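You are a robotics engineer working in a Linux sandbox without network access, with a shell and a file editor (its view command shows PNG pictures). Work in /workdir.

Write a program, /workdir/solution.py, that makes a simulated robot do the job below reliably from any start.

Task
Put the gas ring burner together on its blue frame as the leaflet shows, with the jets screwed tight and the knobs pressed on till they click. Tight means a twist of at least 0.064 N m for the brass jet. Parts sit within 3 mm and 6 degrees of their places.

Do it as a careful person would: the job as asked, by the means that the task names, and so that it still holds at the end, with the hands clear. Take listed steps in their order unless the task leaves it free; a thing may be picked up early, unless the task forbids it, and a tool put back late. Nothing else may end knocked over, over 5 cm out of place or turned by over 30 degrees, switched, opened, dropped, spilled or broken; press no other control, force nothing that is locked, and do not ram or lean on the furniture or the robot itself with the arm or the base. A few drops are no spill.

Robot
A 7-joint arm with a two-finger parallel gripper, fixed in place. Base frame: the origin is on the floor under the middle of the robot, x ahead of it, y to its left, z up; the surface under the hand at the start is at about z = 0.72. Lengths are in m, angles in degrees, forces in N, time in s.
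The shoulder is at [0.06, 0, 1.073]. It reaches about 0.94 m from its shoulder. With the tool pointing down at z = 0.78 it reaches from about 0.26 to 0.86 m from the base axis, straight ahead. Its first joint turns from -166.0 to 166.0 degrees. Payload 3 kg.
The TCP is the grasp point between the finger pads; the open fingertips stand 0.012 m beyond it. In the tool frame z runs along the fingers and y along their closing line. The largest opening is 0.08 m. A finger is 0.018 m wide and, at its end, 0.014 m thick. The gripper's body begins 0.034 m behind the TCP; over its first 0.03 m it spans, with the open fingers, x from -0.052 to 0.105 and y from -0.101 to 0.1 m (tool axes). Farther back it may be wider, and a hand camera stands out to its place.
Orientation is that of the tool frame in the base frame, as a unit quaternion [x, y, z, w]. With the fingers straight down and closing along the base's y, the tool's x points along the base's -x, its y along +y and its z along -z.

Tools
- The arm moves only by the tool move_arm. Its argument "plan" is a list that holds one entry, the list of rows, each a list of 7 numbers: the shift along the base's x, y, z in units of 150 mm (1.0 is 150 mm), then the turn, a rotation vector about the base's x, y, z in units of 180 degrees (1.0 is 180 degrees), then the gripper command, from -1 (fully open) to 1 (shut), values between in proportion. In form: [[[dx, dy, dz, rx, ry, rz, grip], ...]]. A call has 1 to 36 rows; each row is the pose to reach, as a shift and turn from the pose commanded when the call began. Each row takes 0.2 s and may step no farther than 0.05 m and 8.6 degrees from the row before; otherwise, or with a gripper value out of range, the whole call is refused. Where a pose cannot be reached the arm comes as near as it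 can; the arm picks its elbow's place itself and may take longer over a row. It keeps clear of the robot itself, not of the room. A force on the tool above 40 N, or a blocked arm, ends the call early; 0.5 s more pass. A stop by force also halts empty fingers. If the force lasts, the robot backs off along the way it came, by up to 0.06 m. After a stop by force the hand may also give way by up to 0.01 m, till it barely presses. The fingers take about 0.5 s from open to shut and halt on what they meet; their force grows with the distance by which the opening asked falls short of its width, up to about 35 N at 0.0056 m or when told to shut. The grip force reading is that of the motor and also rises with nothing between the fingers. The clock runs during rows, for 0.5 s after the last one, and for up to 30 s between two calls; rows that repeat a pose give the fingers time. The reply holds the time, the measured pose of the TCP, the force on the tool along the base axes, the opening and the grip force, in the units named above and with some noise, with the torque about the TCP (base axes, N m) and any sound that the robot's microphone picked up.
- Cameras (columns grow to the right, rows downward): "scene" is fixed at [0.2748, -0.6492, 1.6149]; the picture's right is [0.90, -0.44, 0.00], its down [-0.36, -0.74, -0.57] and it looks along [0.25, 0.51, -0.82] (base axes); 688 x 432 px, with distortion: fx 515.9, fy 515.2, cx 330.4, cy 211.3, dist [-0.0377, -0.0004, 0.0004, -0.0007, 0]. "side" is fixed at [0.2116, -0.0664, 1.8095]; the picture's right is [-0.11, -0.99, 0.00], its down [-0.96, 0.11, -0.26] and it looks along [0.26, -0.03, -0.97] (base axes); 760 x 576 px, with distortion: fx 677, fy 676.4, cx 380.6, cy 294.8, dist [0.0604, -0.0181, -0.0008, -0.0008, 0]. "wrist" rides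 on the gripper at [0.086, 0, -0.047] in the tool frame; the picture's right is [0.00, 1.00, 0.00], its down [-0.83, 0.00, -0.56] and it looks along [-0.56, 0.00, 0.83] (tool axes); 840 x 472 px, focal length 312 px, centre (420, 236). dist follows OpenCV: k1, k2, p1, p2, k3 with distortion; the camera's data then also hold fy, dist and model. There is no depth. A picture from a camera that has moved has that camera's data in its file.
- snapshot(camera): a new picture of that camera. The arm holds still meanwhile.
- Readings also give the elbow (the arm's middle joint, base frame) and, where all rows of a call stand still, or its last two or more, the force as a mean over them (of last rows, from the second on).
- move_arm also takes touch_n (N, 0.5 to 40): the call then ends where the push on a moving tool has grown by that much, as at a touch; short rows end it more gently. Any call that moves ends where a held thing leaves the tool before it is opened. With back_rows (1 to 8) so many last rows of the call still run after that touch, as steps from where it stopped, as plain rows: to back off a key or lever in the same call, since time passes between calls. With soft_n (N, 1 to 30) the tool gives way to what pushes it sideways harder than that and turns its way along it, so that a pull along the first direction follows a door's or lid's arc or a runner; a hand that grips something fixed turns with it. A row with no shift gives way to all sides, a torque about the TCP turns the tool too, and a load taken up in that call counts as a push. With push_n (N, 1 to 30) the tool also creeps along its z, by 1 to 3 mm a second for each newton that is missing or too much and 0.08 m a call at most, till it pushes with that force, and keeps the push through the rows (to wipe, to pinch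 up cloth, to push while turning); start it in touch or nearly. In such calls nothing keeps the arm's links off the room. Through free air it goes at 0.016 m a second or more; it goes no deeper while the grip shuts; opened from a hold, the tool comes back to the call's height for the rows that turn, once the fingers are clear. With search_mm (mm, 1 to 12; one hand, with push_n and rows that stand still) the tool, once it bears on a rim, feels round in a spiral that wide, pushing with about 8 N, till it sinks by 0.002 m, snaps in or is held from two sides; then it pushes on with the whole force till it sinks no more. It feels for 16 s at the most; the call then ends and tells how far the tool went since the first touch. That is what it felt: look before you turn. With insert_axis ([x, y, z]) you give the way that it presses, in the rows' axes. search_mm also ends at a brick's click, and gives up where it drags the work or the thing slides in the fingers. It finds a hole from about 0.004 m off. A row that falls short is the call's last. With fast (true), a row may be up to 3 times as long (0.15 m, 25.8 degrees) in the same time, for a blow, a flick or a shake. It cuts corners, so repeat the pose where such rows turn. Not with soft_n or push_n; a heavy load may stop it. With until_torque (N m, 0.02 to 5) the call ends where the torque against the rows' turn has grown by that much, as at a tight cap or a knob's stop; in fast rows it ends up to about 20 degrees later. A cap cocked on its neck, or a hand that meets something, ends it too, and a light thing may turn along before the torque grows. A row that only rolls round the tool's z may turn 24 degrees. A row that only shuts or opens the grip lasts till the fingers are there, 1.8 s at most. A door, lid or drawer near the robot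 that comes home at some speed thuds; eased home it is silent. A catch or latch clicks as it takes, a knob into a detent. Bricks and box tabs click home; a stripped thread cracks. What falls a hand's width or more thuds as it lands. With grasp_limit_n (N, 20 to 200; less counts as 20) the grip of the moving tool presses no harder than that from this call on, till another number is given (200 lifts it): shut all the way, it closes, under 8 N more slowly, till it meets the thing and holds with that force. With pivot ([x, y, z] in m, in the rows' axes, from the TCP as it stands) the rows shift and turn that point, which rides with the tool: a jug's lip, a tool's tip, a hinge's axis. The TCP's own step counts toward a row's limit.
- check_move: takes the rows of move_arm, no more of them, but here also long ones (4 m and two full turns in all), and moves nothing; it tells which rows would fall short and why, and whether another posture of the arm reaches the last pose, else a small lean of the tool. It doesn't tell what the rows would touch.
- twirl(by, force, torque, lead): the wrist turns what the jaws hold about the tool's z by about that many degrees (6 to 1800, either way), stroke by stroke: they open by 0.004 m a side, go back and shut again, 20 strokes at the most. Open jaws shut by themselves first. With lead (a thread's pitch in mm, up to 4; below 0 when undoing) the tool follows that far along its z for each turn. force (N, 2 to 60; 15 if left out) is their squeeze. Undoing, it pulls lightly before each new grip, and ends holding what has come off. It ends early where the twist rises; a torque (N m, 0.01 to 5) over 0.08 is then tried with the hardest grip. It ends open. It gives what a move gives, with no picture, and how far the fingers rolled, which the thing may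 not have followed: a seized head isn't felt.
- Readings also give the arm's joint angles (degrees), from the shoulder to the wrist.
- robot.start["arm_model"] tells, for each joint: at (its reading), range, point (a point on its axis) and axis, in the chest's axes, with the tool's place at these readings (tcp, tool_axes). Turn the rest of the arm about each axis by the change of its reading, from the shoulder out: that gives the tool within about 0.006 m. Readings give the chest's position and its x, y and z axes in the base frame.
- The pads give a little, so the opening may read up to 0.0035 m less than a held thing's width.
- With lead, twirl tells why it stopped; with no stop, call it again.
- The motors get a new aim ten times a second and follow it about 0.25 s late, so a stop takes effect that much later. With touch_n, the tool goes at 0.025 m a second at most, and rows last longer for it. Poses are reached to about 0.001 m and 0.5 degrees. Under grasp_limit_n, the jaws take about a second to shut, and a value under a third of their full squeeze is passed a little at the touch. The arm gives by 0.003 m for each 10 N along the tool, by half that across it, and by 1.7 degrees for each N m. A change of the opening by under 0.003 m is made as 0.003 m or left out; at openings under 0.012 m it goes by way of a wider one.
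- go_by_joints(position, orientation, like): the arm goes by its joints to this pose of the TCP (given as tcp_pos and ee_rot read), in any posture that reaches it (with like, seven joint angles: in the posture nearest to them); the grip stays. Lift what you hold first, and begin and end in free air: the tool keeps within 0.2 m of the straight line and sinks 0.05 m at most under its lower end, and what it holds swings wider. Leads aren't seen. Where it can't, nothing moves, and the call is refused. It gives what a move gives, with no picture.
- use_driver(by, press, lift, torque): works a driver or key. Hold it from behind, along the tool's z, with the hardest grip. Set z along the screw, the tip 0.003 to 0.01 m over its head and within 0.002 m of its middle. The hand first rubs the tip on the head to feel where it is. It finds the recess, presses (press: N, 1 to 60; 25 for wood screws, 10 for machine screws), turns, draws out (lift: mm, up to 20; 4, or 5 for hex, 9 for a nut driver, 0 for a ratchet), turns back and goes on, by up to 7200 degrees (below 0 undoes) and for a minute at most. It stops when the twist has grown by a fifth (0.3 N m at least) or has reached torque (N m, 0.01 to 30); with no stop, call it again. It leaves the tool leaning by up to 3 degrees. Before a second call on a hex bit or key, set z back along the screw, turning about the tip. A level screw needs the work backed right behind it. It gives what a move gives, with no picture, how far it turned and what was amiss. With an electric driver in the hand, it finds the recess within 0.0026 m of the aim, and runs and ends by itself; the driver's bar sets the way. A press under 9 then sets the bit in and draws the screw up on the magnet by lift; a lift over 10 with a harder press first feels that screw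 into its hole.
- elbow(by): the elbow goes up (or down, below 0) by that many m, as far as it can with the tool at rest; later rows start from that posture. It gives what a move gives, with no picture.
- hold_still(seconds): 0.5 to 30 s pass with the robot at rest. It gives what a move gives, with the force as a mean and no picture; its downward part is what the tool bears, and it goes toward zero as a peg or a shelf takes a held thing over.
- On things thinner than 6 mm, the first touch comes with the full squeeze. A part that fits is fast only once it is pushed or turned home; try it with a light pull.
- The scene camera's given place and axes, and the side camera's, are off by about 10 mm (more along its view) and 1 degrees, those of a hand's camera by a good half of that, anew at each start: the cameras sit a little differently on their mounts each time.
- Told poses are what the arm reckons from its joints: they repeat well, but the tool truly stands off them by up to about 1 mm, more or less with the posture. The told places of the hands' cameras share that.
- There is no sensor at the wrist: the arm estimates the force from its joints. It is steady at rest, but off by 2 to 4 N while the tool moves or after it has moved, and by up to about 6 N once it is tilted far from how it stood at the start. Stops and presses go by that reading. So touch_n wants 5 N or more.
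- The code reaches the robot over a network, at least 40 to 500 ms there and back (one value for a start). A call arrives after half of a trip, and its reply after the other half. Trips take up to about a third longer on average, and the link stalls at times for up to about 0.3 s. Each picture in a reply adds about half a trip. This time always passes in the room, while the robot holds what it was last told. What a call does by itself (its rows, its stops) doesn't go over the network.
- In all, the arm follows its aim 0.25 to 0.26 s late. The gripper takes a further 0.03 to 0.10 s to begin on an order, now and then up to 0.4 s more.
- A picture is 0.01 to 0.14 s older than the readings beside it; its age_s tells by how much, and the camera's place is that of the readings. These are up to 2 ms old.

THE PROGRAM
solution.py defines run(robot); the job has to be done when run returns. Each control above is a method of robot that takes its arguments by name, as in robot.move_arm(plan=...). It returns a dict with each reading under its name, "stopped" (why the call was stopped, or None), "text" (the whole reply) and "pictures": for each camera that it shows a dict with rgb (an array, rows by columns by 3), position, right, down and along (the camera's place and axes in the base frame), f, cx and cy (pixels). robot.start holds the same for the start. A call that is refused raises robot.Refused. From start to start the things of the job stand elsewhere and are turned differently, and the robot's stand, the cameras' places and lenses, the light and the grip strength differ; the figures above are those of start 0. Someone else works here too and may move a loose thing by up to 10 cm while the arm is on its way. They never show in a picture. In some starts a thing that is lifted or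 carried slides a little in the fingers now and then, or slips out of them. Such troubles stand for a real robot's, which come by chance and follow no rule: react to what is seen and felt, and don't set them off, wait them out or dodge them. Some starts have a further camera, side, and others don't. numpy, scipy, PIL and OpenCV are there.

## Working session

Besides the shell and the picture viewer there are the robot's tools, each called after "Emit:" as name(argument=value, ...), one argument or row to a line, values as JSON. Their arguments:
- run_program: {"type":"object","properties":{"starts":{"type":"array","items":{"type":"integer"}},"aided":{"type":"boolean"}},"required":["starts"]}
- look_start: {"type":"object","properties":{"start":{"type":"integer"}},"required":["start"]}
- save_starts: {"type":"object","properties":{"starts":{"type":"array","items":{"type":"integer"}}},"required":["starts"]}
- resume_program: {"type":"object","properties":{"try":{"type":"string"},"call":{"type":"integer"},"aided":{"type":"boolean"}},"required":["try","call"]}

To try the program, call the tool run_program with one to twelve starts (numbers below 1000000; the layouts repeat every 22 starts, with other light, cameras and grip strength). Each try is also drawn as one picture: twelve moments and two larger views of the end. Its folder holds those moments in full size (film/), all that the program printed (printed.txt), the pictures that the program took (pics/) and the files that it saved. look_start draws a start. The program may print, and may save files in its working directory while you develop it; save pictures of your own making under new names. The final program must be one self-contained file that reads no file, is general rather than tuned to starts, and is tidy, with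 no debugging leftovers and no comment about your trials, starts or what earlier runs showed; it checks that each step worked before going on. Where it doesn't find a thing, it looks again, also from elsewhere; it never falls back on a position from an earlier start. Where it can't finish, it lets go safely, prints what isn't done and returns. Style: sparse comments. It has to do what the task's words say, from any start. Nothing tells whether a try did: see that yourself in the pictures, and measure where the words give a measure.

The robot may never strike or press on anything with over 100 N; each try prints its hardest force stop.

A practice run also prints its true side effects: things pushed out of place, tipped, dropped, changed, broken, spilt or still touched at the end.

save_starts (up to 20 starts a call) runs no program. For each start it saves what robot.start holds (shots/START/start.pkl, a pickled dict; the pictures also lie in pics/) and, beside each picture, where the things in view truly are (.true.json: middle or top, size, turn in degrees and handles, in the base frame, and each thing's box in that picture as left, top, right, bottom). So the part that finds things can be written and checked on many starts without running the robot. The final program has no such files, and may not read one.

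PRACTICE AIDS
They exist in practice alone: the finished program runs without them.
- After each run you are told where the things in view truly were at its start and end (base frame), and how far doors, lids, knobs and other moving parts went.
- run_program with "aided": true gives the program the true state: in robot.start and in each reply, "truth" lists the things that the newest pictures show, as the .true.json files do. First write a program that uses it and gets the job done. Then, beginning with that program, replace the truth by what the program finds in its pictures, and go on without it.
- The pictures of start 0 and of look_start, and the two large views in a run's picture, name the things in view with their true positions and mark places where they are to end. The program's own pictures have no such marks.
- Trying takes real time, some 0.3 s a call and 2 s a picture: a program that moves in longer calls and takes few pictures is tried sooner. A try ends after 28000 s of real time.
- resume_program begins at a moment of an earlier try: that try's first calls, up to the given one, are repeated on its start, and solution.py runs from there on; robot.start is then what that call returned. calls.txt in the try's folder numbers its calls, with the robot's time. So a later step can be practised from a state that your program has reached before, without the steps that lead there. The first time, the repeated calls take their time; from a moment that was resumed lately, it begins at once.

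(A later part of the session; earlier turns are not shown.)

```bash
cd /workdir; python3 -c "
import cv2,numpy as np
for g in range(4):
    ims=[cv2.resize(cv2.imread(f'/workdir/shots/{i}/pics/000_side.png'),(608,461)) for i in range(g*6,g*6+6) if i<22]
    while len(ims)<6: ims.append(np.zeros_like(ims[0]))
    cv2.imwrite(f'/workdir/v/s{g}.png',np.vstack([np.hstack(ims[i:i+3]) for i in (0,3)]))
"
cat > st2.py <<'E'
import json,glob,pickle,numpy as np,collections
for s in range(22):
    seen={}
    for f in glob.glob(f'shots/{s}/pics/*.true.json'):
        for t in json.load(open(f))['things']:
            seen[(t['name'],tuple(t['centre']))]=t
    print(s,' | '.join(f"{t['name'].split()[0][:3]}{t['name'].split()[-1][:3]} {t['centre'][0]:.2f},{t['centre'][1]:.2f} r{np.hypot(t['centre'][0]-.06,t['centre'][1]):.2f}" for t in seen.values()))
E
python3 st2.py
```

```text
0 airsle 0.40,-0.20 r0.39 | airsle 0.40,-0.26 r0.43 | airsle 0.41,-0.39 r0.52 | outrin 0.58,0.08 r0.53 | innhea 0.79,0.17 r0.75 | larcro 0.62,0.31 r0.64 | smacro 0.71,0.12 r0.66 | pansup 0.66,-0.38 r0.71 | pansup 0.66,-0.43 r0.74 | pansup 0.66,-0.47 r0.76 | pansup 0.66,-0.51 r0.79 | brajet 0.45,-0.22 r0.45 | brajet 0.51,-0.32 r0.55 | brajet 0.54,-0.48 r0.69 | redkno 0.46,0.14 r0.42 | redkno 0.34,0.25 r0.37
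1 airsle 0.42,-0.41 r0.55 | airsle 0.68,-0.43 r0.76 | airsle 0.43,-0.28 r0.46 | outrin 0.57,0.13 r0.52 | innhea 0.80,0.20 r0.76 | larcro 0.66,0.38 r0.71 | smacro 0.70,0.14 r0.66 | pansup 0.63,-0.24 r0.62 | pansup 0.62,-0.28 r0.63 | pansup 0.62,-0.33 r0.65 | pansup 0.61,-0.37 r0.66 | brajet 0.54,-0.33 r0.58 | brajet 0.42,-0.23 r0.43 | brajet 0.42,-0.04 r0.37 | redkno 0.38,0.35 r0.48 | redkno 0.44,0.07 r0.39
2 airsle 0.39,-0.17 r0.36 | airsle 0.47,-0.41 r0.58 | airsle 0.55,-0.44 r0.66 | outrin 0.56,0.03 r0.50 | innhea 0.71,0.06 r0.66 | larcro 0.58,0.25 r0.57 | smacro 0.72,0.15 r0.68 | pansup 0.66,-0.36 r0.70 | pansup 0.68,-0.41 r0.74 | pansup 0.69,-0.45 r0.77 | pansup 0.70,-0.49 r0.81 | brajet 0.53,-0.37 r0.60 | brajet 0.42,-0.47 r0.59 | brajet 0.47,-0.26 r0.48 | redkno 0.43,0.20 r0.42 | redkno 0.44,-0.10 r0.40
3 airsle 0.64,0.20 r0.61 | airsle 0.62,0.10 r0.57 | airsle 0.78,0.09 r0.72 | outrin 0.39,0.49 r0.59 | innhea 0.29,0.36 r0.43 | larcro 0.21,0.67 r0.69 | smacro 0.40,0.71 r0.79 | pansup 0.70,0.29 r0.71 | pansup 0.74,0.28 r0.74 | pansup 0.79,0.26 r0.77 | pansup 0.83,0.25 r0.81 | brajet 0.59,0.22 r0.57 | brajet 0.46,0.26 r0.47 | brajet 0.60,0.15 r0.56 | redkno 0.51,0.59 r0.74 | redkno 0.11,0.41 r0.41
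4 airsle 0.73,-0.37 r0.76 | airsle 0.38,-0.12 r0.34 | airsle 0.43,-0.16 r0.40 | outrin 0.55,0.16 r0.52 | innhea 0.70,0.10 r0.65 | larcro 0.68,0.39 r0.73 | smacro 0.85,0.26 r0.83 | pansup 0.64,-0.26 r0.64 | pansup 0.65,-0.30 r0.66 | pansup 0.65,-0.35 r0.68 | pansup 0.65,-0.39 r0.71 | brajet 0.81,-0.34 r0.82 | brajet 0.50,-0.41 r0.60 | brajet 0.41,-0.22 r0.41 | redkno 0.50,0.39 r0.59 | redkno 0.39,-0.01 r0.33
5 airsle 0.53,-0.32 r0.57 | airsle 0.48,-0.24 r0.49 | airsle 0.44,-0.09 r0.39 | outrin 0.56,0.14 r0.53 | innhea 0.82,0.25 r0.80 | larcro 0.64,0.41 r0.71 | smacro 0.71,0.14 r0.67 | pansup 0.69,-0.27 r0.68 | pansup 0.69,-0.32 r0.71 | pansup 0.70,-0.36 r0.73 | pansup 0.70,-0.40 r0.76 | brajet 0.41,-0.16 r0.39 | brajet 0.47,-0.42 r0.58 | brajet 0.61,-0.22 r0.59 | redkno 0.30,0.16 r0.29 | redkno 0.44,0.10 r0.40
6 airsle 0.42,-0.18 r0.41 | airsle 0.59,-0.24 r0.58 | airsle 0.54,-0.23 r0.53 | outrin 0.50,0.19 r0.48 | innhea 0.67,0.10 r0.62 | larcro 0.80,0.33 r0.81 | smacro 0.83,0.20 r0.79 | pansup 0.66,-0.29 r0.67 | pansup 0.66,-0.33 r0.69 | pansup 0.67,-0.38 r0.71 | pansup 0.67,-0.42 r0.74 | brajet 0.76,-0.34 r0.78 | brajet 0.43,-0.05 r0.37 | brajet 0.58,-0.29 r0.59 | redkno 0.59,0.44 r0.69 | redkno 0.50,0.39 r0.59
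7 airsle 0.84,0.01 r0.78 | airsle 0.57,0.10 r0.52 | airsle 0.92,0.20 r0.88 | outrin 0.45,0.44 r0.59 | innhea 0.60,0.52 r0.75 | larcro 0.28,0.63 r0.67 | smacro 0.66,0.62 r0.86 | pansup 0.73,0.16 r0.69 | pansup 0.77,0.14 r0.72 | pansup 0.80,0.12 r0.75 | pansup 0.84,0.09 r0.79 | brajet 0.50,0.14 r0.46 | brajet 0.47,0.26 r0.49 | brajet 0.69,-0.09 r0.64 | redkno 0.29,0.36 r0.42 | redkno 0.35,0.15 r0.33
8 airsle 0.50,-0.02 r0.44 | airsle 0.49,-0.39 r0.58 | airsle 0.40,-0.28 r0.44 | outrin 0.41,0.14 r0.37 | innhea 0.66,0.01 r0.60 | larcro 0.81,0.22 r0.78 | smacro 0.69,0.09 r0.64 | pansup 0.69,-0.36 r0.72 | pansup 0.69,-0.41 r0.75 | pansup 0.69,-0.45 r0.77 | pansup 0.69,-0.49 r0.80 | brajet 0.44,-0.52 r0.64 | brajet 0.60,-0.44 r0.70 | brajet 0.40,-0.42 r0.55 | redkno 0.80,0.08 r0.74 | redkno 0.67,0.16 r0.64
9 airsle 0.73,-0.56 r0.87 | airsle 0.47,-0.41 r0.58 | airsle 0.49,-0.60 r0.74 | outrin 0.56,-0.01 r0.50 | innhea 0.42,-0.14 r0.39 | larcro 0.86,0.12 r0.81 | smacro 0.43,0.13 r0.40 | pansup 0.65,-0.39 r0.71 | pansup 0.65,-0.44 r0.73 | pansup 0.65,-0.48 r0.76 | pansup 0.64,-0.53 r0.78 | brajet 0.38,-0.31 r0.45 | brajet 0.73,-0.36 r0.76 | brajet 0.76,-0.51 r0.86 | redkno 0.61,0.21 r0.59 | redkno 0.42,0.02 r0.36
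10 airsle 0.58,-0.36 r0.63 | airsle 0.48,-0.30 r0.51 | airsle 0.39,-0.16 r0.37 | outrin 0.57,0.15 r0.53 | innhea 0.39,-0.02 r0.33 | larcro 0.71,0.36 r0.75 | smacro 0.71,0.07 r0.66 | pansup 0.68,-0.30 r0.69 | pansup 0.68,-0.34 r0.70 | pansup 0.67,-0.38 r0.72 | pansup 0.66,-0.43 r0.74 | brajet 0.46,-0.13 r0.42 | brajet 0.81,-0.30 r0.81 | brajet 0.39,-0.35 r0.48 | redkno 0.37,0.09 r0.32 | redkno 0.44,0.34 r0.51
11 airsle 0.37,-0.50 r0.59 | airsle 0.63,-0.43 r0.71 | airsle 0.54,-0.49 r0.68 | outrin 0.57,0.03 r0.51 | innhea 0.72,-0.01 r0.66 | larcro 0.63,0.27 r0.63 | smacro 0.73,0.07 r0.67 | pansup 0.71,-0.37 r0.75 | pansup 0.71,-0.41 r0.77 | pansup 0.71,-0.45 r0.79 | pansup 0.70,-0.50 r0.81 | brajet 0.53,-0.32 r0.57 | brajet 0.56,-0.39 r0.63 | brajet 0.42,-0.27 r0.45 | redkno 0.39,-0.06 r0.34 | redkno 0.50,0.16 r0.47
12 airsle 0.43,-0.43 r0.56 | airsle 0.54,-0.44 r0.65 | airsle 0.42,-0.18 r0.41 | outrin 0.58,0.13 r0.53 | innhea 0.72,0.05 r0.67 | larcro 0.58,0.35 r0.62 | smacro 0.85,0.22 r0.82 | pansup 0.64,-0.30 r0.65 | pansup 0.64,-0.35 r0.68 | pansup 0.65,-0.39 r0.71 | pansup 0.65,-0.43 r0.73 | brajet 0.46,-0.07 r0.41 | brajet 0.42,-0.23 r0.43 | brajet 0.41,-0.32 r0.47 | redkno 0.34,0.01 r0.28 | redkno 0.79,0.13 r0.74
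13 airsle 0.82,-0.22 r0.79 | airsle 0.69,-0.07 r0.63 | airsle 0.40,-0.02 r0.34 | outrin 0.59,0.28 r0.60 | innhea 0.73,0.24 r0.71 | larcro 0.67,0.49 r0.78 | smacro 0.80,0.34 r0.81 | pansup 0.64,-0.14 r0.59 | pansup 0.63,-0.18 r0.60 | pansup 0.63,-0.22 r0.61 | pansup 0.63,-0.27 r0.63 | brajet 0.44,-0.11 r0.40 | brajet 0.44,-0.27 r0.46 | brajet 0.43,0.15 r0.40 | redkno 0.46,0.41 r0.57 | redkno 0.40,0.37 r0.50
14 airsle 0.58,-0.43 r0.67 | airsle 0.43,-0.23 r0.44 | airsle 0.75,-0.50 r0.85 | outrin 0.58,0.04 r0.52 | innhea 0.72,0.02 r0.66 | larcro 0.64,0.27 r0.63 | smacro 0.83,0.15 r0.78 | pansup 0.66,-0.35 r0.69 | pansup 0.66,-0.39 r0.71 | pansup 0.66,-0.44 r0.74 | pansup 0.66,-0.48 r0.77 | brajet 0.74,-0.37 r0.78 | brajet 0.80,-0.44 r0.86 | brajet 0.55,-0.54 r0.73 | redkno 0.45,0.28 r0.48 | redkno 0.41,-0.14 r0.38
15 airsle 0.80,-0.29 r0.80 | airsle 0.54,-0.23 r0.53 | airsle 0.78,-0.22 r0.76 | outrin 0.41,0.29 r0.45 | innhea 0.69,0.23 r0.67 | larcro 0.72,0.51 r0.83 | smacro 0.58,0.31 r0.61 | pansup 0.65,-0.09 r0.60 | pansup 0.64,-0.13 r0.60 | pansup 0.63,-0.17 r0.60 | pansup 0.62,-0.22 r0.60 | brajet 0.44,0.05 r0.38 | brajet 0.45,-0.04 r0.39 | brajet 0.42,-0.15 r0.39 | redkno 0.63,0.38 r0.69 | redkno 0.38,0.50 r0.60
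16 airsle 0.54,-0.47 r0.67 | airsle 0.55,-0.32 r0.59 | airsle 0.74,-0.41 r0.79 | outrin 0.58,0.09 r0.53 | innhea 0.41,0.09 r0.36 | larcro 0.73,0.31 r0.74 | smacro 0.82,0.14 r0.77 | pansup 0.64,-0.29 r0.65 | pansup 0.64,-0.33 r0.67 | pansup 0.64,-0.38 r0.69 | pansup 0.64,-0.42 r0.72 | brajet 0.42,-0.33 r0.49 | brajet 0.48,-0.40 r0.58 | brajet 0.76,-0.48 r0.85 | redkno 0.73,0.14 r0.68 | redkno 0.52,0.38 r0.60
17 airsle 0.45,0.11 r0.40 | airsle 0.61,0.04 r0.56 | airsle 0.73,0.11 r0.68 | outrin 0.41,0.51 r0.62 | innhea 0.30,0.26 r0.36 | larcro 0.37,0.78 r0.84 | smacro 0.49,0.68 r0.81 | pansup 0.71,0.32 r0.72 | pansup 0.73,0.29 r0.73 | pansup 0.76,0.25 r0.74 | pansup 0.79,0.22 r0.76 | brajet 0.34,0.34 r0.44 | brajet 0.44,0.27 r0.47 | brajet 0.51,0.17 r0.49 | redkno 0.17,0.52 r0.53 | redkno 0.25,0.61 r0.64
18 airsle 0.39,-0.10 r0.35 | airsle 0.42,-0.32 r0.48 | airsle 0.58,-0.35 r0.63 | outrin 0.58,0.08 r0.52 | innhea 0.73,0.05 r0.67 | larcro 0.47,0.31 r0.52 | smacro 0.90,0.11 r0.85 | pansup 0.67,-0.30 r0.68 | pansup 0.67,-0.34 r0.70 | pansup 0.67,-0.39 r0.72 | pansup 0.67,-0.43 r0.75 | brajet 0.75,-0.31 r0.76 | brajet 0.39,-0.17 r0.37 | brajet 0.54,-0.35 r0.59 | redkno 0.83,0.10 r0.77 | redkno 0.38,0.11 r0.34
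19 airsle 0.51,-0.42 r0.61 | airsle 0.45,-0.21 r0.45 | airsle 0.55,-0.44 r0.66 | outrin 0.57,-0.06 r0.51 | innhea 0.72,-0.12 r0.68 | larcro 0.75,0.16 r0.71 | smacro 0.72,-0.02 r0.67 | pansup 0.65,-0.44 r0.73 | pansup 0.65,-0.48 r0.76 | pansup 0.65,-0.52 r0.79 | pansup 0.65,-0.57 r0.82 | brajet 0.37,-0.47 r0.57 | brajet 0.76,-0.47 r0.84 | brajet 0.40,-0.54 r0.64 | redkno 0.42,0.12 r0.38 | redkno 0.58,0.09 r0.53
20 airsle 0.36,-0.31 r0.43 | airsle 0.49,-0.31 r0.53 | airsle 0.34,-0.17 r0.33 | outrin 0.57,0.09 r0.52 | innhea 0.72,0.06 r0.66 | larcro 0.75,0.30 r0.75 | smacro 0.53,0.27 r0.54 | pansup 0.64,-0.29 r0.65 | pansup 0.63,-0.33 r0.66 | pansup 0.62,-0.38 r0.67 | pansup 0.61,-0.42 r0.69 | brajet 0.46,-0.05 r0.40 | brajet 0.48,-0.43 r0.61 | brajet 0.46,-0.17 r0.44 | redkno 0.44,0.10 r0.39 | redkno 0.34,0.26 r0.38
21 airsle 0.51,0.13 r0.47 | airsle 0.74,0.17 r0.71 | airsle 0.65,0.09 r0.60 | outrin 0.40,0.53 r0.63 | innhea 0.52,0.61 r0.77 | larcro 0.32,0.82 r0.86 | smacro 0.45,0.71 r0.81 | pansup 0.76,0.29 r0.75 | pansup 0.79,0.26 r0.77 | pansup 0.82,0.23 r0.79 | pansup 0.85,0.20 r0.82 | brajet 0.56,0.20 r0.54 | brajet 0.70,0.23 r0.68 | brajet 0.63,0.14 r0.59 | redkno 0.31,0.38 r0.45 | redkno 0.28,0.61 r0.65
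```

View /workdir/v/s0.png

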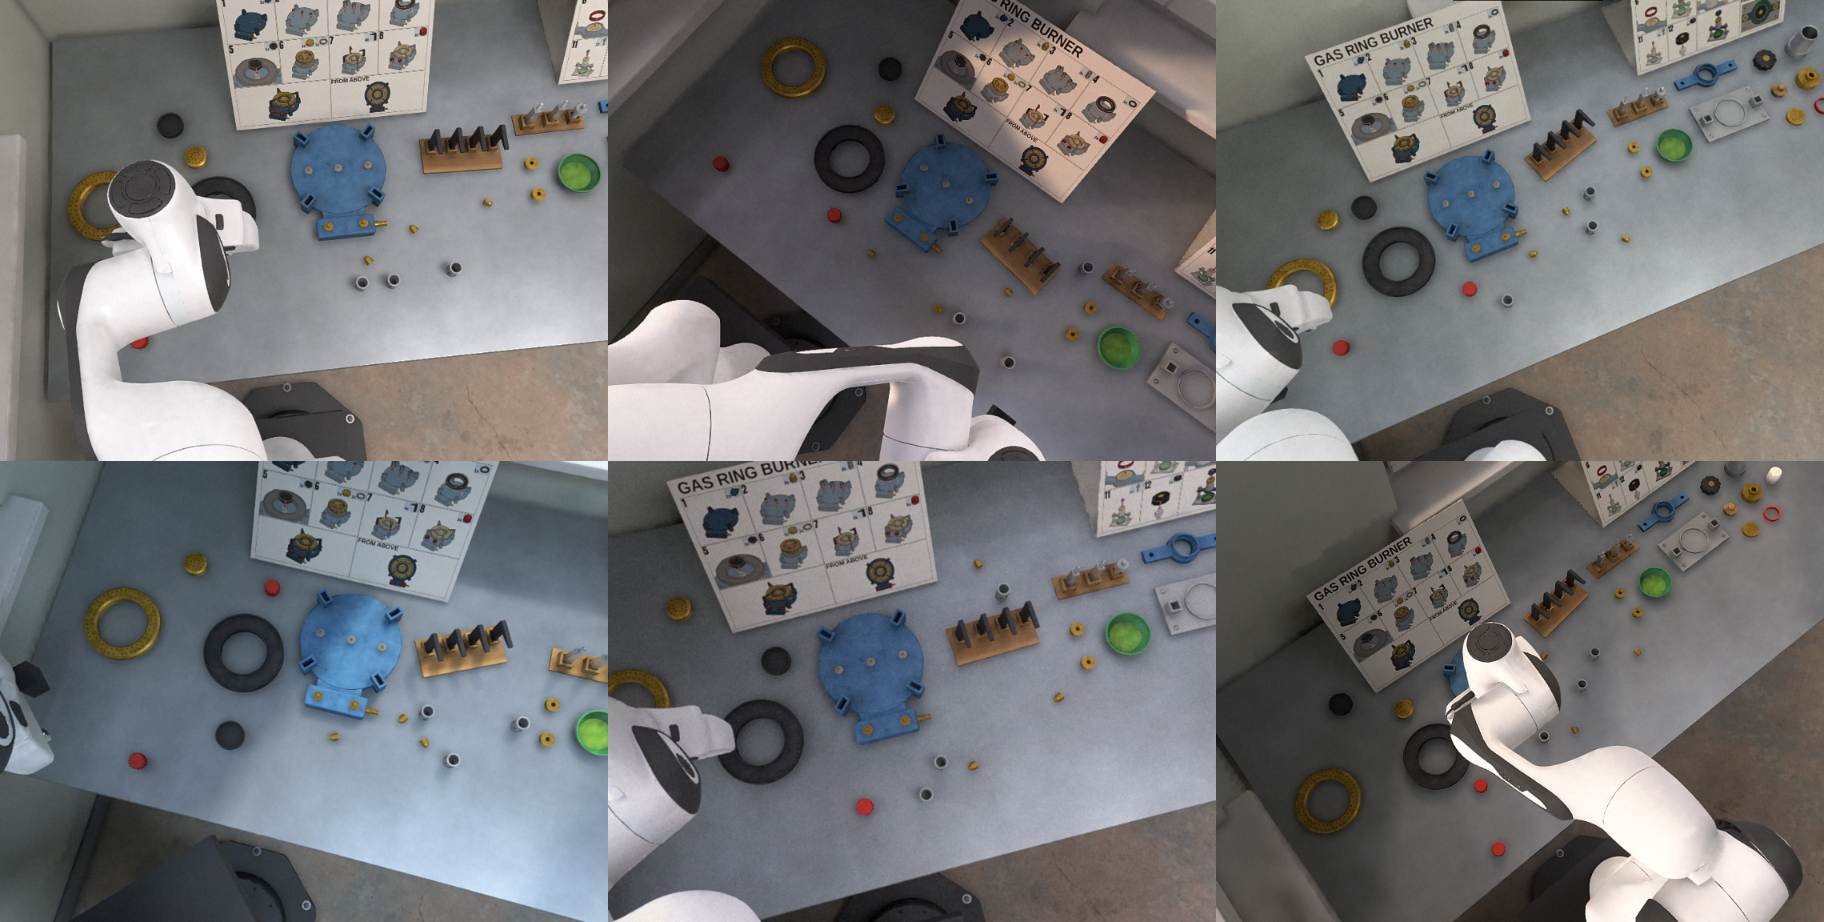

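```bash
cd /workdir; cat > lib0.py <<'E'
import numpy as np, cv2, pickle, time
from scipy.spatial.transform import Rotation as Rot
DOWN = Rot.from_quat([0,1,0,0]).as_matrix()
def Rz(a): return Rot.from_euler('z',a,degrees=True).as_matrix()
def Ry(a): return Rot.from_euler('y',a,degrees=True).as_matrix()
def Rx(a): return Rot.from_euler('x',a,degrees=True).as_matrix()
class Arm:
    def __init__(s,robot):
        s.r=robot; s.g=-1; s.take(robot.start); s.cp=s.p.copy(); s.cR=s.R.copy(); s.n=0
    def take(s,d):
        s.d=d; s.p=np.array(d['tcp_pos']); s.R=Rot.from_quat(d['ee_rot']).as_matrix(); return d
    def show(s,tag=''):
        d=s.d; print(tag,'t',d['clock'],'p',d['tcp_pos'],'dp',np.round((s.p-s.cp)*1000,1),'dR',np.round(Rot.from_matrix(s.R@s.cR.T).as_rotvec(degrees=True),2),'F',d['ft_force'],'M',d['moment'],'op',d['opening'],'gf',d['grip_force'],'q',d['joint angles'],'stop',d['stopped'])
    def go(s,p=None,R=None,g=None,step=.04,ang=7,hold=0,**kw):
        p=s.cp if p is None else np.array(p,float); R=s.cR if R is None else R
        if g is not None: s.g=g
        while True:
            dp=p-s.cp; rv=Rot.from_matrix(R@s.cR.T).as_rotvec(degrees=True)
            n=max(1,int(np.ceil(max(np.linalg.norm(dp)/step,np.linalg.norm(rv)/ang)-1e-9)))
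            m=min(n,36-hold)
            rows=[[*(dp*k/n/.15),*(rv*k/n/180),s.g] for k in range(1,m+1)]
            if m==n: rows+=[rows[-1]]*hold
            d=s.take(s.r.move_arm(plan=[[list(map(float,r)) for r in rows]],**kw))
            if d['stopped'] or kw.get('push_n') or kw.get('soft_n'):
                s.cp=s.p.copy(); s.cR=s.R.copy(); return d
            s.cp=s.cp+dp*m/n; s.cR=Rot.from_rotvec(rv*m/n,degrees=True).as_matrix()@s.cR
            if m==n: return d
    def snap(s,name,cam='wrist'):
        d=s.r.snapshot(camera=cam); pic=d['pictures'][cam]
        cv2.imwrite(f'x_{name}.png',pic['rgb'][...,::-1]); pickle.dump((dict(pic),s.p,s.R,s.d['opening']),open(f'x_{name}.pkl','wb')); return d
E
cat > e1.py <<'E'
def look(a,target,dist,yaw,pitch,name):
    # camera looks at target; pitch tilts the tool about its y
    R=Rz(yaw)@Ry(pitch)@DOWN
    al=R@np.array([-.56,0,.83]); c=np.array(target)-al*dist
    a.go(c-R@np.array([.086,0,-.047]),R); a.show(name); return a.snap(name)
def run(robot):
    a=Arm(robot)
    print(robot.start.get('truth'))
    d=a.go([.5,-.12,1.0]); print(d['text']); print(d.keys(), d['pictures'].keys())
    d=a.snap('a'); print(d['text'],d.keys())
    a.go([.62,-.14,1.05]); a.snap('b')
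    look(a,[.83,-.15,.86],.26,0,-18,'l0')
    look(a,[.86,-.05,.88],.17,0,-18,'l1')
    look(a,[.86,-.15,.88],.17,0,-18,'l2')
    look(a,[.86,-.25,.88],.17,0,-18,'l3')
    look(a,[.82,-.25,.84],.17,0,-18,'l4')
    look(a,[.82,-.15,.84],.17,0,-18,'l5')
    look(a,[.82,-.05,.84],.17,0,-18,'l6')
    a.go([.55,-.14,1.0],DOWN)
    look(a,[.62,-.14,.74],.2,0,0,'f0')
    look(a,[.62,-.14,.74],.13,0,0,'f1')
    look(a,[.53,-.16,.75],.13,0,0,'f2')
    look(a,[.449,-.218,.727],.16,0,0,'j0')
    look(a,[.399,-.197,.74],.14,0,0,'s0')
    look(a,[.506,-.321,.727],.12,0,0,'j1')
    a.go([.55,-.35,.9])
    look(a,[.661,-.43,.77],.2,0,0,'p0')
    look(a,[.661,-.383,.77],.17,-70,0,'p1')
    a.go([.55,-.1,.95],DOWN)
    look(a,[.579,.082,.74],.17,0,0,'r0')
    look(a,[.456,.145,.74],.12,0,0,'k0')
    look(a,[.713,.121,.73],.12,0,0,'c0')
    look(a,[.789,.17,.73],.13,0,0,'h0')
    look(a,[.623,.314,.73],.16,0,0,'C0')
E
cat lib0.py e1.py > solution.py
```

```text
(no output)
```

Emit:
run_program(
  starts=[0],
  aided=true,
)

```text
start 0: the program ran to its end; ended at 49 s after 47 calls; force stops 1, the hardest at 50 N; side effects: none; picture: runs/003_start0/film.png
truly, at the start (base frame, m): air sleeve middle [0.399, -0.197, 0.738], turned 78.0 degrees; air sleeve middle [0.398, -0.26, 0.738], turned 118.0 degrees; air sleeve middle [0.409, -0.386, 0.738], turned 151.0 degrees; outer burner ring middle [0.579, 0.082, 0.732], turned -179.0 degrees; inner burner head middle [0.789, 0.17, 0.732], turned 80.0 degrees; large brass crown middle [0.623, 0.314, 0.728], turned -4.0 degrees; small brass crown middle [0.713, 0.121, 0.729], turned 93.0 degrees; pan support middle [0.661, -0.383, 0.768], turned -2.0 degrees; pan support middle [0.659, -0.426, 0.768],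 turned -2.0 degrees; pan support middle [0.658, -0.47, 0.768], turned -2.0 degrees; pan support middle [0.656, -0.514, 0.768], turned -2.0 degrees; brass jet middle [0.449, -0.218, 0.727], turned 34.0 degrees; brass jet middle [0.506, -0.321, 0.727], turned 35.0 degrees; brass jet middle [0.544, -0.485, 0.727], turned -120.0 degrees; red valve knob middle [0.456, 0.145, 0.731], turned -68.0 degrees; red valve knob middle [0.336, 0.251, 0.731], turned -13.0 degrees
truly, at the end (base frame, m): air sleeve middle [0.399, -0.197, 0.738], turned 78.0 degrees; air sleeve middle [0.398, -0.26, 0.738], turned 118.0 degrees; air sleeve middle [0.409, -0.386, 0.738], turned 151.0 degrees; outer burner ring middle [0.579, 0.082, 0.732], turned -179.0 degrees; inner burner head middle [0.789, 0.17, 0.732], turned 80.0 degrees; large brass crown middle [0.623, 0.314, 0.728], turned -4.0 degrees; small brass crown middle [0.713, 0.121, 0.729], turned 93.0 degrees; pan support middle [0.661, -0.383, 0.768], turned -2.0 degrees; pan support middle [0.659, -0.426, 0.768], turned -2.0 degrees; pan support middle [0.658, -0.47, 0.768], turned -2.0 degrees; pan support middle [0.656, -0.514, 0.768], turned -2.0 degrees; brass jet middle [0.449, -0.218, 0.727], turned 34.0 degrees; brass jet middle [0.506, -0.321, 0.727], turned 35.0 degrees; brass jet middle [0.544, -0.485, 0.727], turned -120.0 degrees; red valve knob middle [0.456, 0.145, 0.731], turned -68.0 degrees; red valve knob middle [0.336, 0.251, 0.731], turned -13.0 degrees
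6.8, 9.2, 33.4, -21.2] stop None
f1 t 23.4 p [0.6341, -0.1399, 0.8009] dp [0.9 0.1 0. ] dR [0.11 0.23 0.11] F [-0.2, -1.5, -0.7] M [0.09, -0.08, -0.14] op 0.0799 gf 0.0 q [0.0, 33.0, -13.2, 117.1, 13.8, 31.5, -23.1] stop None
f2 t 24.9 p [0.5429, -0.1598, 0.8114] dp [-0.3  0.2  0.5] dR [ 0.11 -0.11  0.11] F [1.8, -0.8, 0.1] M [0.14, 0.35, 0.05] op 0.0799 gf 0.1 q [-2.3, 22.1, -14.4, 134.9, 13.5, 24.1, -28.1] stop None
j0 t 26.5 p [0.4451, -0.2178, 0.813] dp [-0.3  0.2  0.2] dR [ 0.23 -0.11  0.11] F [0.3, -0.6, -1.1] M [-0.02, 0.01, -0.03] op 0.0799 gf 0.0 q [-10.4, 14.8, -16.6, 147.6, 13.8, 18.7, -39.7] stop None
s0 t 27.9 p [0.4069, -0.1968, 0.8095] dp [0.3 0.2 0.3] dR [ 0.   -0.11  0.11] F [0.1, -1.4, -0.4] M [0.3, -0.04, 0.04] op 0.0799 gf 0.0 q [-9.6, 11.0, -17.0, 155.4, 13.2, 14.4, -39.2] stop None
j1 t 29.8 p [0.525, -0.3213, 0.779] dp [ 0.2 -0.3 -0.6] dR [0.23 0.34 0.11] F [-0.9, -0.1, 0.0] M [-0.14, -0.08, 0.0] op 0.0799 gf 0.1 q [-19.8, 33.1, -13.6, 121.8, 16.5, 27.1, -46.1] stop None
p0 t 32.9 p [0.6354, -0.4299, 0.8884] dp [ 0.4  0.1 -0.6] dR [0.23 0.34 0.11] F [-0.1, -0.1, -0.2] M [-0.22, -0.13, -0.07] op 0.0799 gf 0.0 q [-23.4, 43.1, -17.2, 83.8, 14.2, 55.5, -44.5] stop None
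p1 t 35.9 p [0.6578, -0.3747, 0.8641] dp [-0.1 -0.3  0. ] dR [-0.19  0.13 -0.21] F [-0.7, -1.1, -0.5] M [0.15, -0.15, 0.02] op 0.0799 gf 0.2 q [-9.7, 45.4, -27.8, 87.9, 24.3, 52.8, 24.9] stop None
r0 t 40.8 p [0.5699, 0.0821, 0.8335] dp [ 0.1  0.1 -0.6] dR [-0.34  0.23 -0.34] F [-0.3, -2.5, -1.1] M [0.23, -0.08, 0.05] op 0.0799 gf 0.1 q [20.2, 19.3, -10.3, 133.8, 6.6, 27.5, 4.9] stop None
k0 t 42.5 p [0.4744, 0.1454, 0.7929] dp [-0.4  0.4  0.3] dR [-0.34 -0.   -0.34] F [0.0, -0.3, -1.7] M [0.13, -0.01, -0.11] op 0.0799 gf 0.1 q [29.9, 17.7, -8.7, 147.6, 9.1, 15.2, 13.1] stop None
c0 t 44.9 p [0.7322, 0.1214, 0.782] dp [ 0.4  0.4 -0.6] dR [-0.34  0.34 -0.23] F [0.0, -1.1, -1.1] M [0.03, 0.0, 0.03] op 0.0799 gf 0.0 q [17.2, 46.9, -7.8, 93.3, 8.5, 40.8, 5.5] stop None
h0 t 46.5 p [0.8019, 0.1705, 0.7913] dp [-0.3  0.5  0.4] dR [-0.46  0.23 -0.23] F [-0.2, -1.5, -1.2] M [-0.11, -0.05, 0.02] op 0.0799 gf 0.0 q [17.8, 60.6, -7.4, 65.7, 7.5, 54.5, 9.9] stop None
C0 t 48.8 p [0.6417, 0.2882, 0.8124] dp [0. 0. 0.] dR [0. 0. 0.] F [0.6, -0.9, -1.4] M [0.12, -0.09, -0.02] op 0.0799 gf 0.1 q [32.8, 38.3, -7.1, 104.0, 9.9, 38.2, 21.8] stop stopped in row 6: the force on the tool passed its limit at 50 N (the readings are from after the stop); the commanded pose is now the measured one
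```

View /workdir/runs/003_start0/film.png

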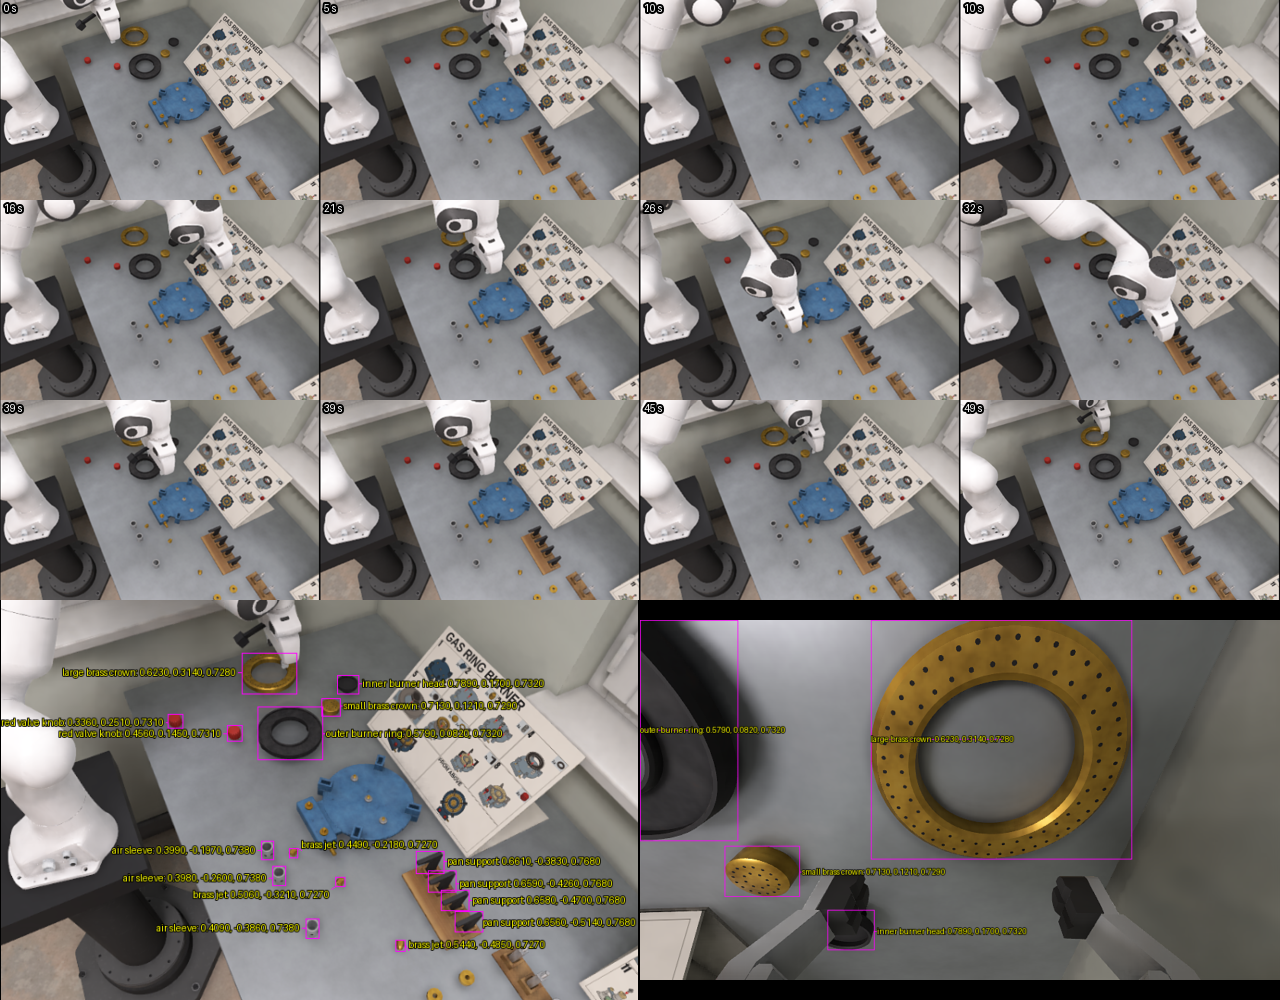

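```bash
cd /workdir; ls runs/003_start0 runs/003_start0/*/ | head -150; head -c 5000 runs/003_start0/printed.txt; cat runs/003_start0/calls.txt | head -20
```

```text
runs/003_start0:
calls.txt
film
film.png
pics
printed.txt
solution.py
x_C0.pkl
x_C0.png
x_a.pkl
x_a.png
x_b.pkl
x_b.png
x_c0.pkl
x_c0.png
x_f0.pkl
x_f0.png
x_f1.pkl
x_f1.png
x_f2.pkl
x_f2.png
x_h0.pkl
x_h0.png
x_j0.pkl
x_j0.png
x_j1.pkl
x_j1.png
x_k0.pkl
x_k0.png
x_l0.pkl
x_l0.png
x_l1.pkl
x_l1.png
x_l2.pkl
x_l2.png
x_l3.pkl
x_l3.png
x_l4.pkl
x_l4.png
x_l5.pkl
x_l5.png
x_l6.pkl
x_l6.png
x_p0.pkl
x_p0.png
x_p1.pkl
x_p1.png
x_r0.pkl
x_r0.png
x_s0.pkl
x_s0.png

runs/003_start0/film/:
00_0s.png
01_5s.png
02_10s.png
03_10s.png
04_16s.png
05_21s.png
06_26s.png
07_32s.png
08_39s.png
09_39s.png
10_45s.png
11_49s.png

runs/003_start0/pics/:
000_scene.json
000_scene.png
000_side.json
000_side.png
000_wrist.json
000_wrist.png
002_wrist.json
002_wrist.png
005_wrist.json
005_wrist.png
007_wrist.json
007_wrist.png
009_wrist.json
009_wrist.png
012_wrist.json
012_wrist.png
014_wrist.json
014_wrist.png
016_wrist.json
016_wrist.png
019_wrist.json
019_wrist.png
021_wrist.json
021_wrist.png
025_wrist.json
025_wrist.png
027_wrist.json
027_wrist.png
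029_wrist.json
029_wrist.png
032_wrist.json
032_wrist.png
034_wrist.json
034_wrist.png
036_wrist.json
036_wrist.png
040_wrist.json
040_wrist.png
042_wrist.json
042_wrist.png
046_wrist.json
046_wrist.png
048_wrist.json
048_wrist.png
051_wrist.json
051_wrist.png
053_wrist.json
053_wrist.png
055_wrist.json
055_wrist.png
[{'name': 'air sleeve', 'centre': [0.399, -0.197, 0.738], 'size': [0.025, 0.025, 0.036], 'yaw': 78.0, 'tilt': 0, 'foot_top_z': [0.72, 0.756]}, {'name': 'air sleeve', 'centre': [0.398, -0.26, 0.738], 'size': [0.025, 0.025, 0.036], 'yaw': 118.0, 'tilt': 0, 'foot_top_z': [0.72, 0.756]}, {'name': 'air sleeve', 'centre': [0.409, -0.386, 0.738], 'size': [0.025, 0.025, 0.036], 'yaw': 151.0, 'tilt': 0, 'foot_top_z': [0.72, 0.756]}, {'name': 'outer burner ring', 'centre': [0.579, 0.082, 0.732], 'size': [0.16, 0.16, 0.024], 'yaw': -179.0, 'tilt': 0, 'foot_top_z': [0.72, 0.744]}, {'name': 'inner burner head', 'centre': [0.789, 0.17, 0.732], 'size': [0.056, 0.056, 0.024], 'yaw': 80.0, 'tilt': 0, 'foot_top_z': [0.72, 0.744]}, {'name': 'large brass crown', 'centre': [0.623, 0.314, 0.728], 'size': [0.152, 0.152, 0.017], 'yaw': -4.0, 'tilt': 0, 'foot_top_z': [0.72, 0.737]}, {'name': 'small brass crown', 'centre': [0.713, 0.121, 0.729], 'size': [0.048, 0.048, 0.017], 'yaw': 93.0, 'tilt': 0, 'foot_top_z': [0.72, 0.737]}, {'name': 'pan support', 'centre': [0.661, -0.383, 0.768], 'size': [0.056, 0.008, 0.08], 'yaw': -2.0, 'tilt': 0, 'foot_top_z': [0.728, 0.808]}, {'name': 'pan support', 'centre': [0.659, -0.426, 0.768], 'size': [0.056, 0.008, 0.08], 'yaw': -2.0, 'tilt': 0, 'foot_top_z': [0.728, 0.808]}, {'name': 'pan support', 'centre': [0.658, -0.47, 0.768], 'size': [0.056, 0.008, 0.08], 'yaw': -2.0, 'tilt': 0, 'foot_top_z': [0.728, 0.808]}, {'name': 'pan support', 'centre': [0.656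, -0.514, 0.768], 'size': [0.056, 0.008, 0.08], 'yaw': -2.0, 'tilt': 0, 'foot_top_z': [0.728, 0.808]}, {'name': 'brass jet', 'centre': [0.449, -0.218, 0.727], 'size': [0.014, 0.016, 0.017], 'yaw': 34.0, 'tilt': 90, 'foot_top_z': [0.72, 0.734]}, {'name': 'brass jet', 'centre': [0.506, -0.321, 0.727], 'size': [0.014, 0.016, 0.017], 'yaw': 35.0, 'tilt': 90, 'foot_top_z': [0.72, 0.734]}, {'name': 'brass jet', 'centre': [0.544, -0.485, 0.727], 'size': [0.014, 0.016, 0.017], 'yaw': -120.0, 'tilt': 90, 'foot_top_z': [0.72, 0.734]}, {'name': 'red valve knob', 'centre': [0.456, 0.145, 0.731], 'size': [0.032, 0.032, 0.022], 'yaw': -68.0, 'tilt': 0, 'foot_top_z': [0.72, 0.742]}, {'name': 'red valve knob', 'centre': [0.336, 0.251, 0.731], 'size': [0.032, 0.032, 0.022], 'yaw': -13.0, 'tilt': 0, 'foot_top_z': [0.72, 0.742]}]
clock: 2.6
tcp_pos: [0.5006, -0.1192, 1.0008]
ee_rot: [0.001, 1.0, 0.0, 0.0]
ft_force: [0.9, -1.5, -1.6]
moment: [0.11, 0.06, 0.0]
opening: 0.0799
grip_force: 0.1
joint angles: [0.6, -10.6, -15.6, 141.4, -3.8, 48.8, -12.2]
elbow: [0.0801, -0.0221, 1.398]
joints allow a turn about the tool's z of: [130.0, -200.0]
chest position: [-0.0001, 0.0001, 1.0728]
chest axes: [[1.0, 0.0, 0.0], [0.0, 1.0, 0.0], [0.0, 0.0, 1.0]]
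dict_keys(['stopped', 'text', 'clock', 'tcp_pos', 'ee_rot', 'ft_force', 'moment', 'opening', 'grip_force', 'joint angles', 'elbow', "joints allow a turn about the tool's z of", 'chest position', 'chest axes', 'truth', 'pictures']) dict_keys([])
taken dict_keys(['stopped', 'text', 'taken', 'truth', 'pictures'])
l0 t 6.9 p [0.7206, -0.1504, 1.0019] dp [-0.6 -0.4 -0.2] dR [-0.13  0.05  0.1 ] F [0.1, -0.4, -2.2] M [-0.05, -0.13, -0.16] op 0.0799 gf 0.2 q [-1.8, 19.1, -12.2, 109.4, 13.7, 35.1, -22.8] stop None
l1 t 8.7 p [0.8222, -0.0495, 0.9665] dp [ 0.   0.5 -0.2] dR [-0.23  0.05 -0.04] F [0.0, -1.2, -1.1] M [-0.02, -0.06, -0.03] op 0.0799 gf 0.0 q [4.8, 36.2, -10.5, 87.9, 10.9, 38.9, -10.3] stop None
l2 t 10.3 p [0.8222, -0.1495, 0.9673] dp [0.  0.5 0.6] dR [-0.04  0.05  0.23] F [0.4, -0.3, -2.3] M [0.1, 0.04, -0.01] op 0.0799 gf 0.0 q [-4.4, 38.6, -9.1, 83.4, 13.8, 41.3, -19.9] stop None
l3 t 11.8 p [0.8225, -0.2496, 0.9666] dp [ 0.3  0.4 -0.1] dR [-0.04  0.05  0.23] F [0.3, 0.6, 0.3] M [0.06, 0.02, -0.14] op 0.0799 gf 0.1 q [-13.3, 44.4, -8.1, 73.2, 15.6, 46.5, -27.6] stop None
l4 t 13.2 p [0.7819, -0.2498, 0.9266] dp [-0.3  0.2 -0.1] dR [-0.13 -0.19  0.1 ] F [0.7, -1.2, 0.1] M [0.2, 0.07, 0.09] op 0.0799 gf 0.0 q [-12.2, 39.7, -9.2, 87.6, 19.2, 37.1, -32.3] stop None
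l5 t 15.5 p [0.7819, -0.151, 0.9264] dp [-0.3 -1.  -0.3] dR [-0.13  0.05  0.1 ] F [-0.8, -1.1, -0.9] M [0.11, -0.02, -0.05] op 0.0799 gf 0.1 q [-3.4, 35.0, -9.8, 96.1, 16.5, 32.5, -23.4] stop None
l6 t 17.4 p [0.782, -0.0501, 0.9268] dp [-0.2 -0.1  0.1] dR [-0.13 -0.06  0.1 ] F [-1.3, -0.9, -1.7] M [-0.14, -0.25, -0.16] op 0.0799 gf 0.0 q [5.9, 32.7, -10.9, 100.3, 13.0, 29.9, -12.8] stop None
f0 t 22.0 p [0.5946, -0.14, 0.8594] dp [0.6 0.  0.4] dR [-0.11 -0.11  0.11] F [0.3, -0.1, 0.1] M [-0.23, 0.19, -0.14] op 0.0799 gf 0.1 q [0.6, 20.5, -14.8, 126.8, 9.2, 33.4, -21.2] stop None
f1 t 23.4 p [0.6341, -0.1399, 0.8009] dp [0.9 0.1 0. ] dR [0.11 0.23 0.11] F [-0.2, -1.5, -0.7] M [0.09, -0.08, -0.14] op 0.0799 gf 0.0 q [0.0, 33.0, -13.2, 117.1, 13.8, 31.5, -23.1] stop None
f2 t 24.9 p [0.5429, -0.1598, 0.8114] dp [-0.3  0.2  0.5] dR [ 0.11 -0.11  0.11] F [1.8, -0.8, 0.1] M [0.14, 0.35, 0.05] op 0.0799 gf 0.1 q [-2.3, 22.1, -14.4, 134.9, 13.5, 24.1, -28.1] stop None
j0 t 1 2.6 s move_arm
2 2.8 s snapshot
3 5.1 s move_arm
4 5.3 s snapshot
5 6.9 s move_arm
6 7.1 s snapshot
7 8.7 s move_arm
8 8.9 s snapshot
9 10.3 s move_arm
10 10.4 s snapshot
11 11.8 s move_arm
12 12.0 s snapshot
13 13.2 s move_arm
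14 13.4 s snapshot
15 15.5 s move_arm
16 15.7 s snapshot
17 17.4 s move_arm
18 17.6 s snapshot
19 20.5 s move_arm
20 22.0 s move_arm
```

```bash
cd /workdir; cat > mont.py <<'E'
import sys,cv2,numpy as np
def mont(files,out,cols=2,scale=1.0,rot=False,crop=None,gain=1):
    ims=[]
    for f in files:
        im=cv2.imread(f) if isinstance(f,str) else f
        if crop: im=im[crop[1]:crop[3],crop[0]:crop[2]]
        if rot: im=im[::-1,::-1]
        im=cv2.resize(im,None,fx=scale,fy=scale,interpolation=cv2.INTER_CUBIC if scale>1 else cv2.INTER_AREA)
        if gain!=1: im=(255*(im/255.)**(1/gain)).astype(np.uint8)
        im=np.ascontiguousarray(im)
        if isinstance(f,str): cv2.putText(im,f.split('/')[-1][:-4],(4,14),0,.5,(0,255,255),1)
        ims.append(im)
    h=max(i.shape[0] for i in ims);w=max(i.shape[1] for i in ims)
    ims=[cv2.copyMakeBorder(i,0,h-i.shape[0],0,w-i.shape[1],cv2.BORDER_CONSTANT) for i in ims]
    while len(ims)%cols: ims.append(np.zeros_like(ims[0]))
    cv2.imwrite(out,np.vstack([np.hstack(ims[i:i+cols]) for i in range(0,len(ims),cols)]))
if __name__=='__main__':
    import argparse
    p=argparse.ArgumentParser();p.add_argument('f',nargs='+');p.add_argument('-o',default='/workdir/v/m.png');p.add_argument('-c',type=int,default=2);p.add_argument('-s',type=float,default=1);p.add_argument('-r',action='store_true');p.add_argument('--crop',type=int,nargs=4);p.add_argument('-g',type=float,default=1)
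    a=p.parse_args();mont(a.f,a.o,a.c,a.s,a.r,a.crop,a.g)
E
cd runs/003_start0; python3 ../../mont.py x_l0.png x_l1.png x_l2.png x_l3.png x_l4.png x_l6.png -r -o /workdir/v/a.png;  python3 ../../mont.py x_f0.png x_f1.png x_f2.png x_j0.png x_s0.png x_j1.png -o /workdir/v/b.png; python3 ../../mont.py x_p0.png x_p1.png x_r0.png x_k0.png x_c0.png x_h0.png -g 1.4 -o /workdir/v/c.png
```

```text
(no output)
```

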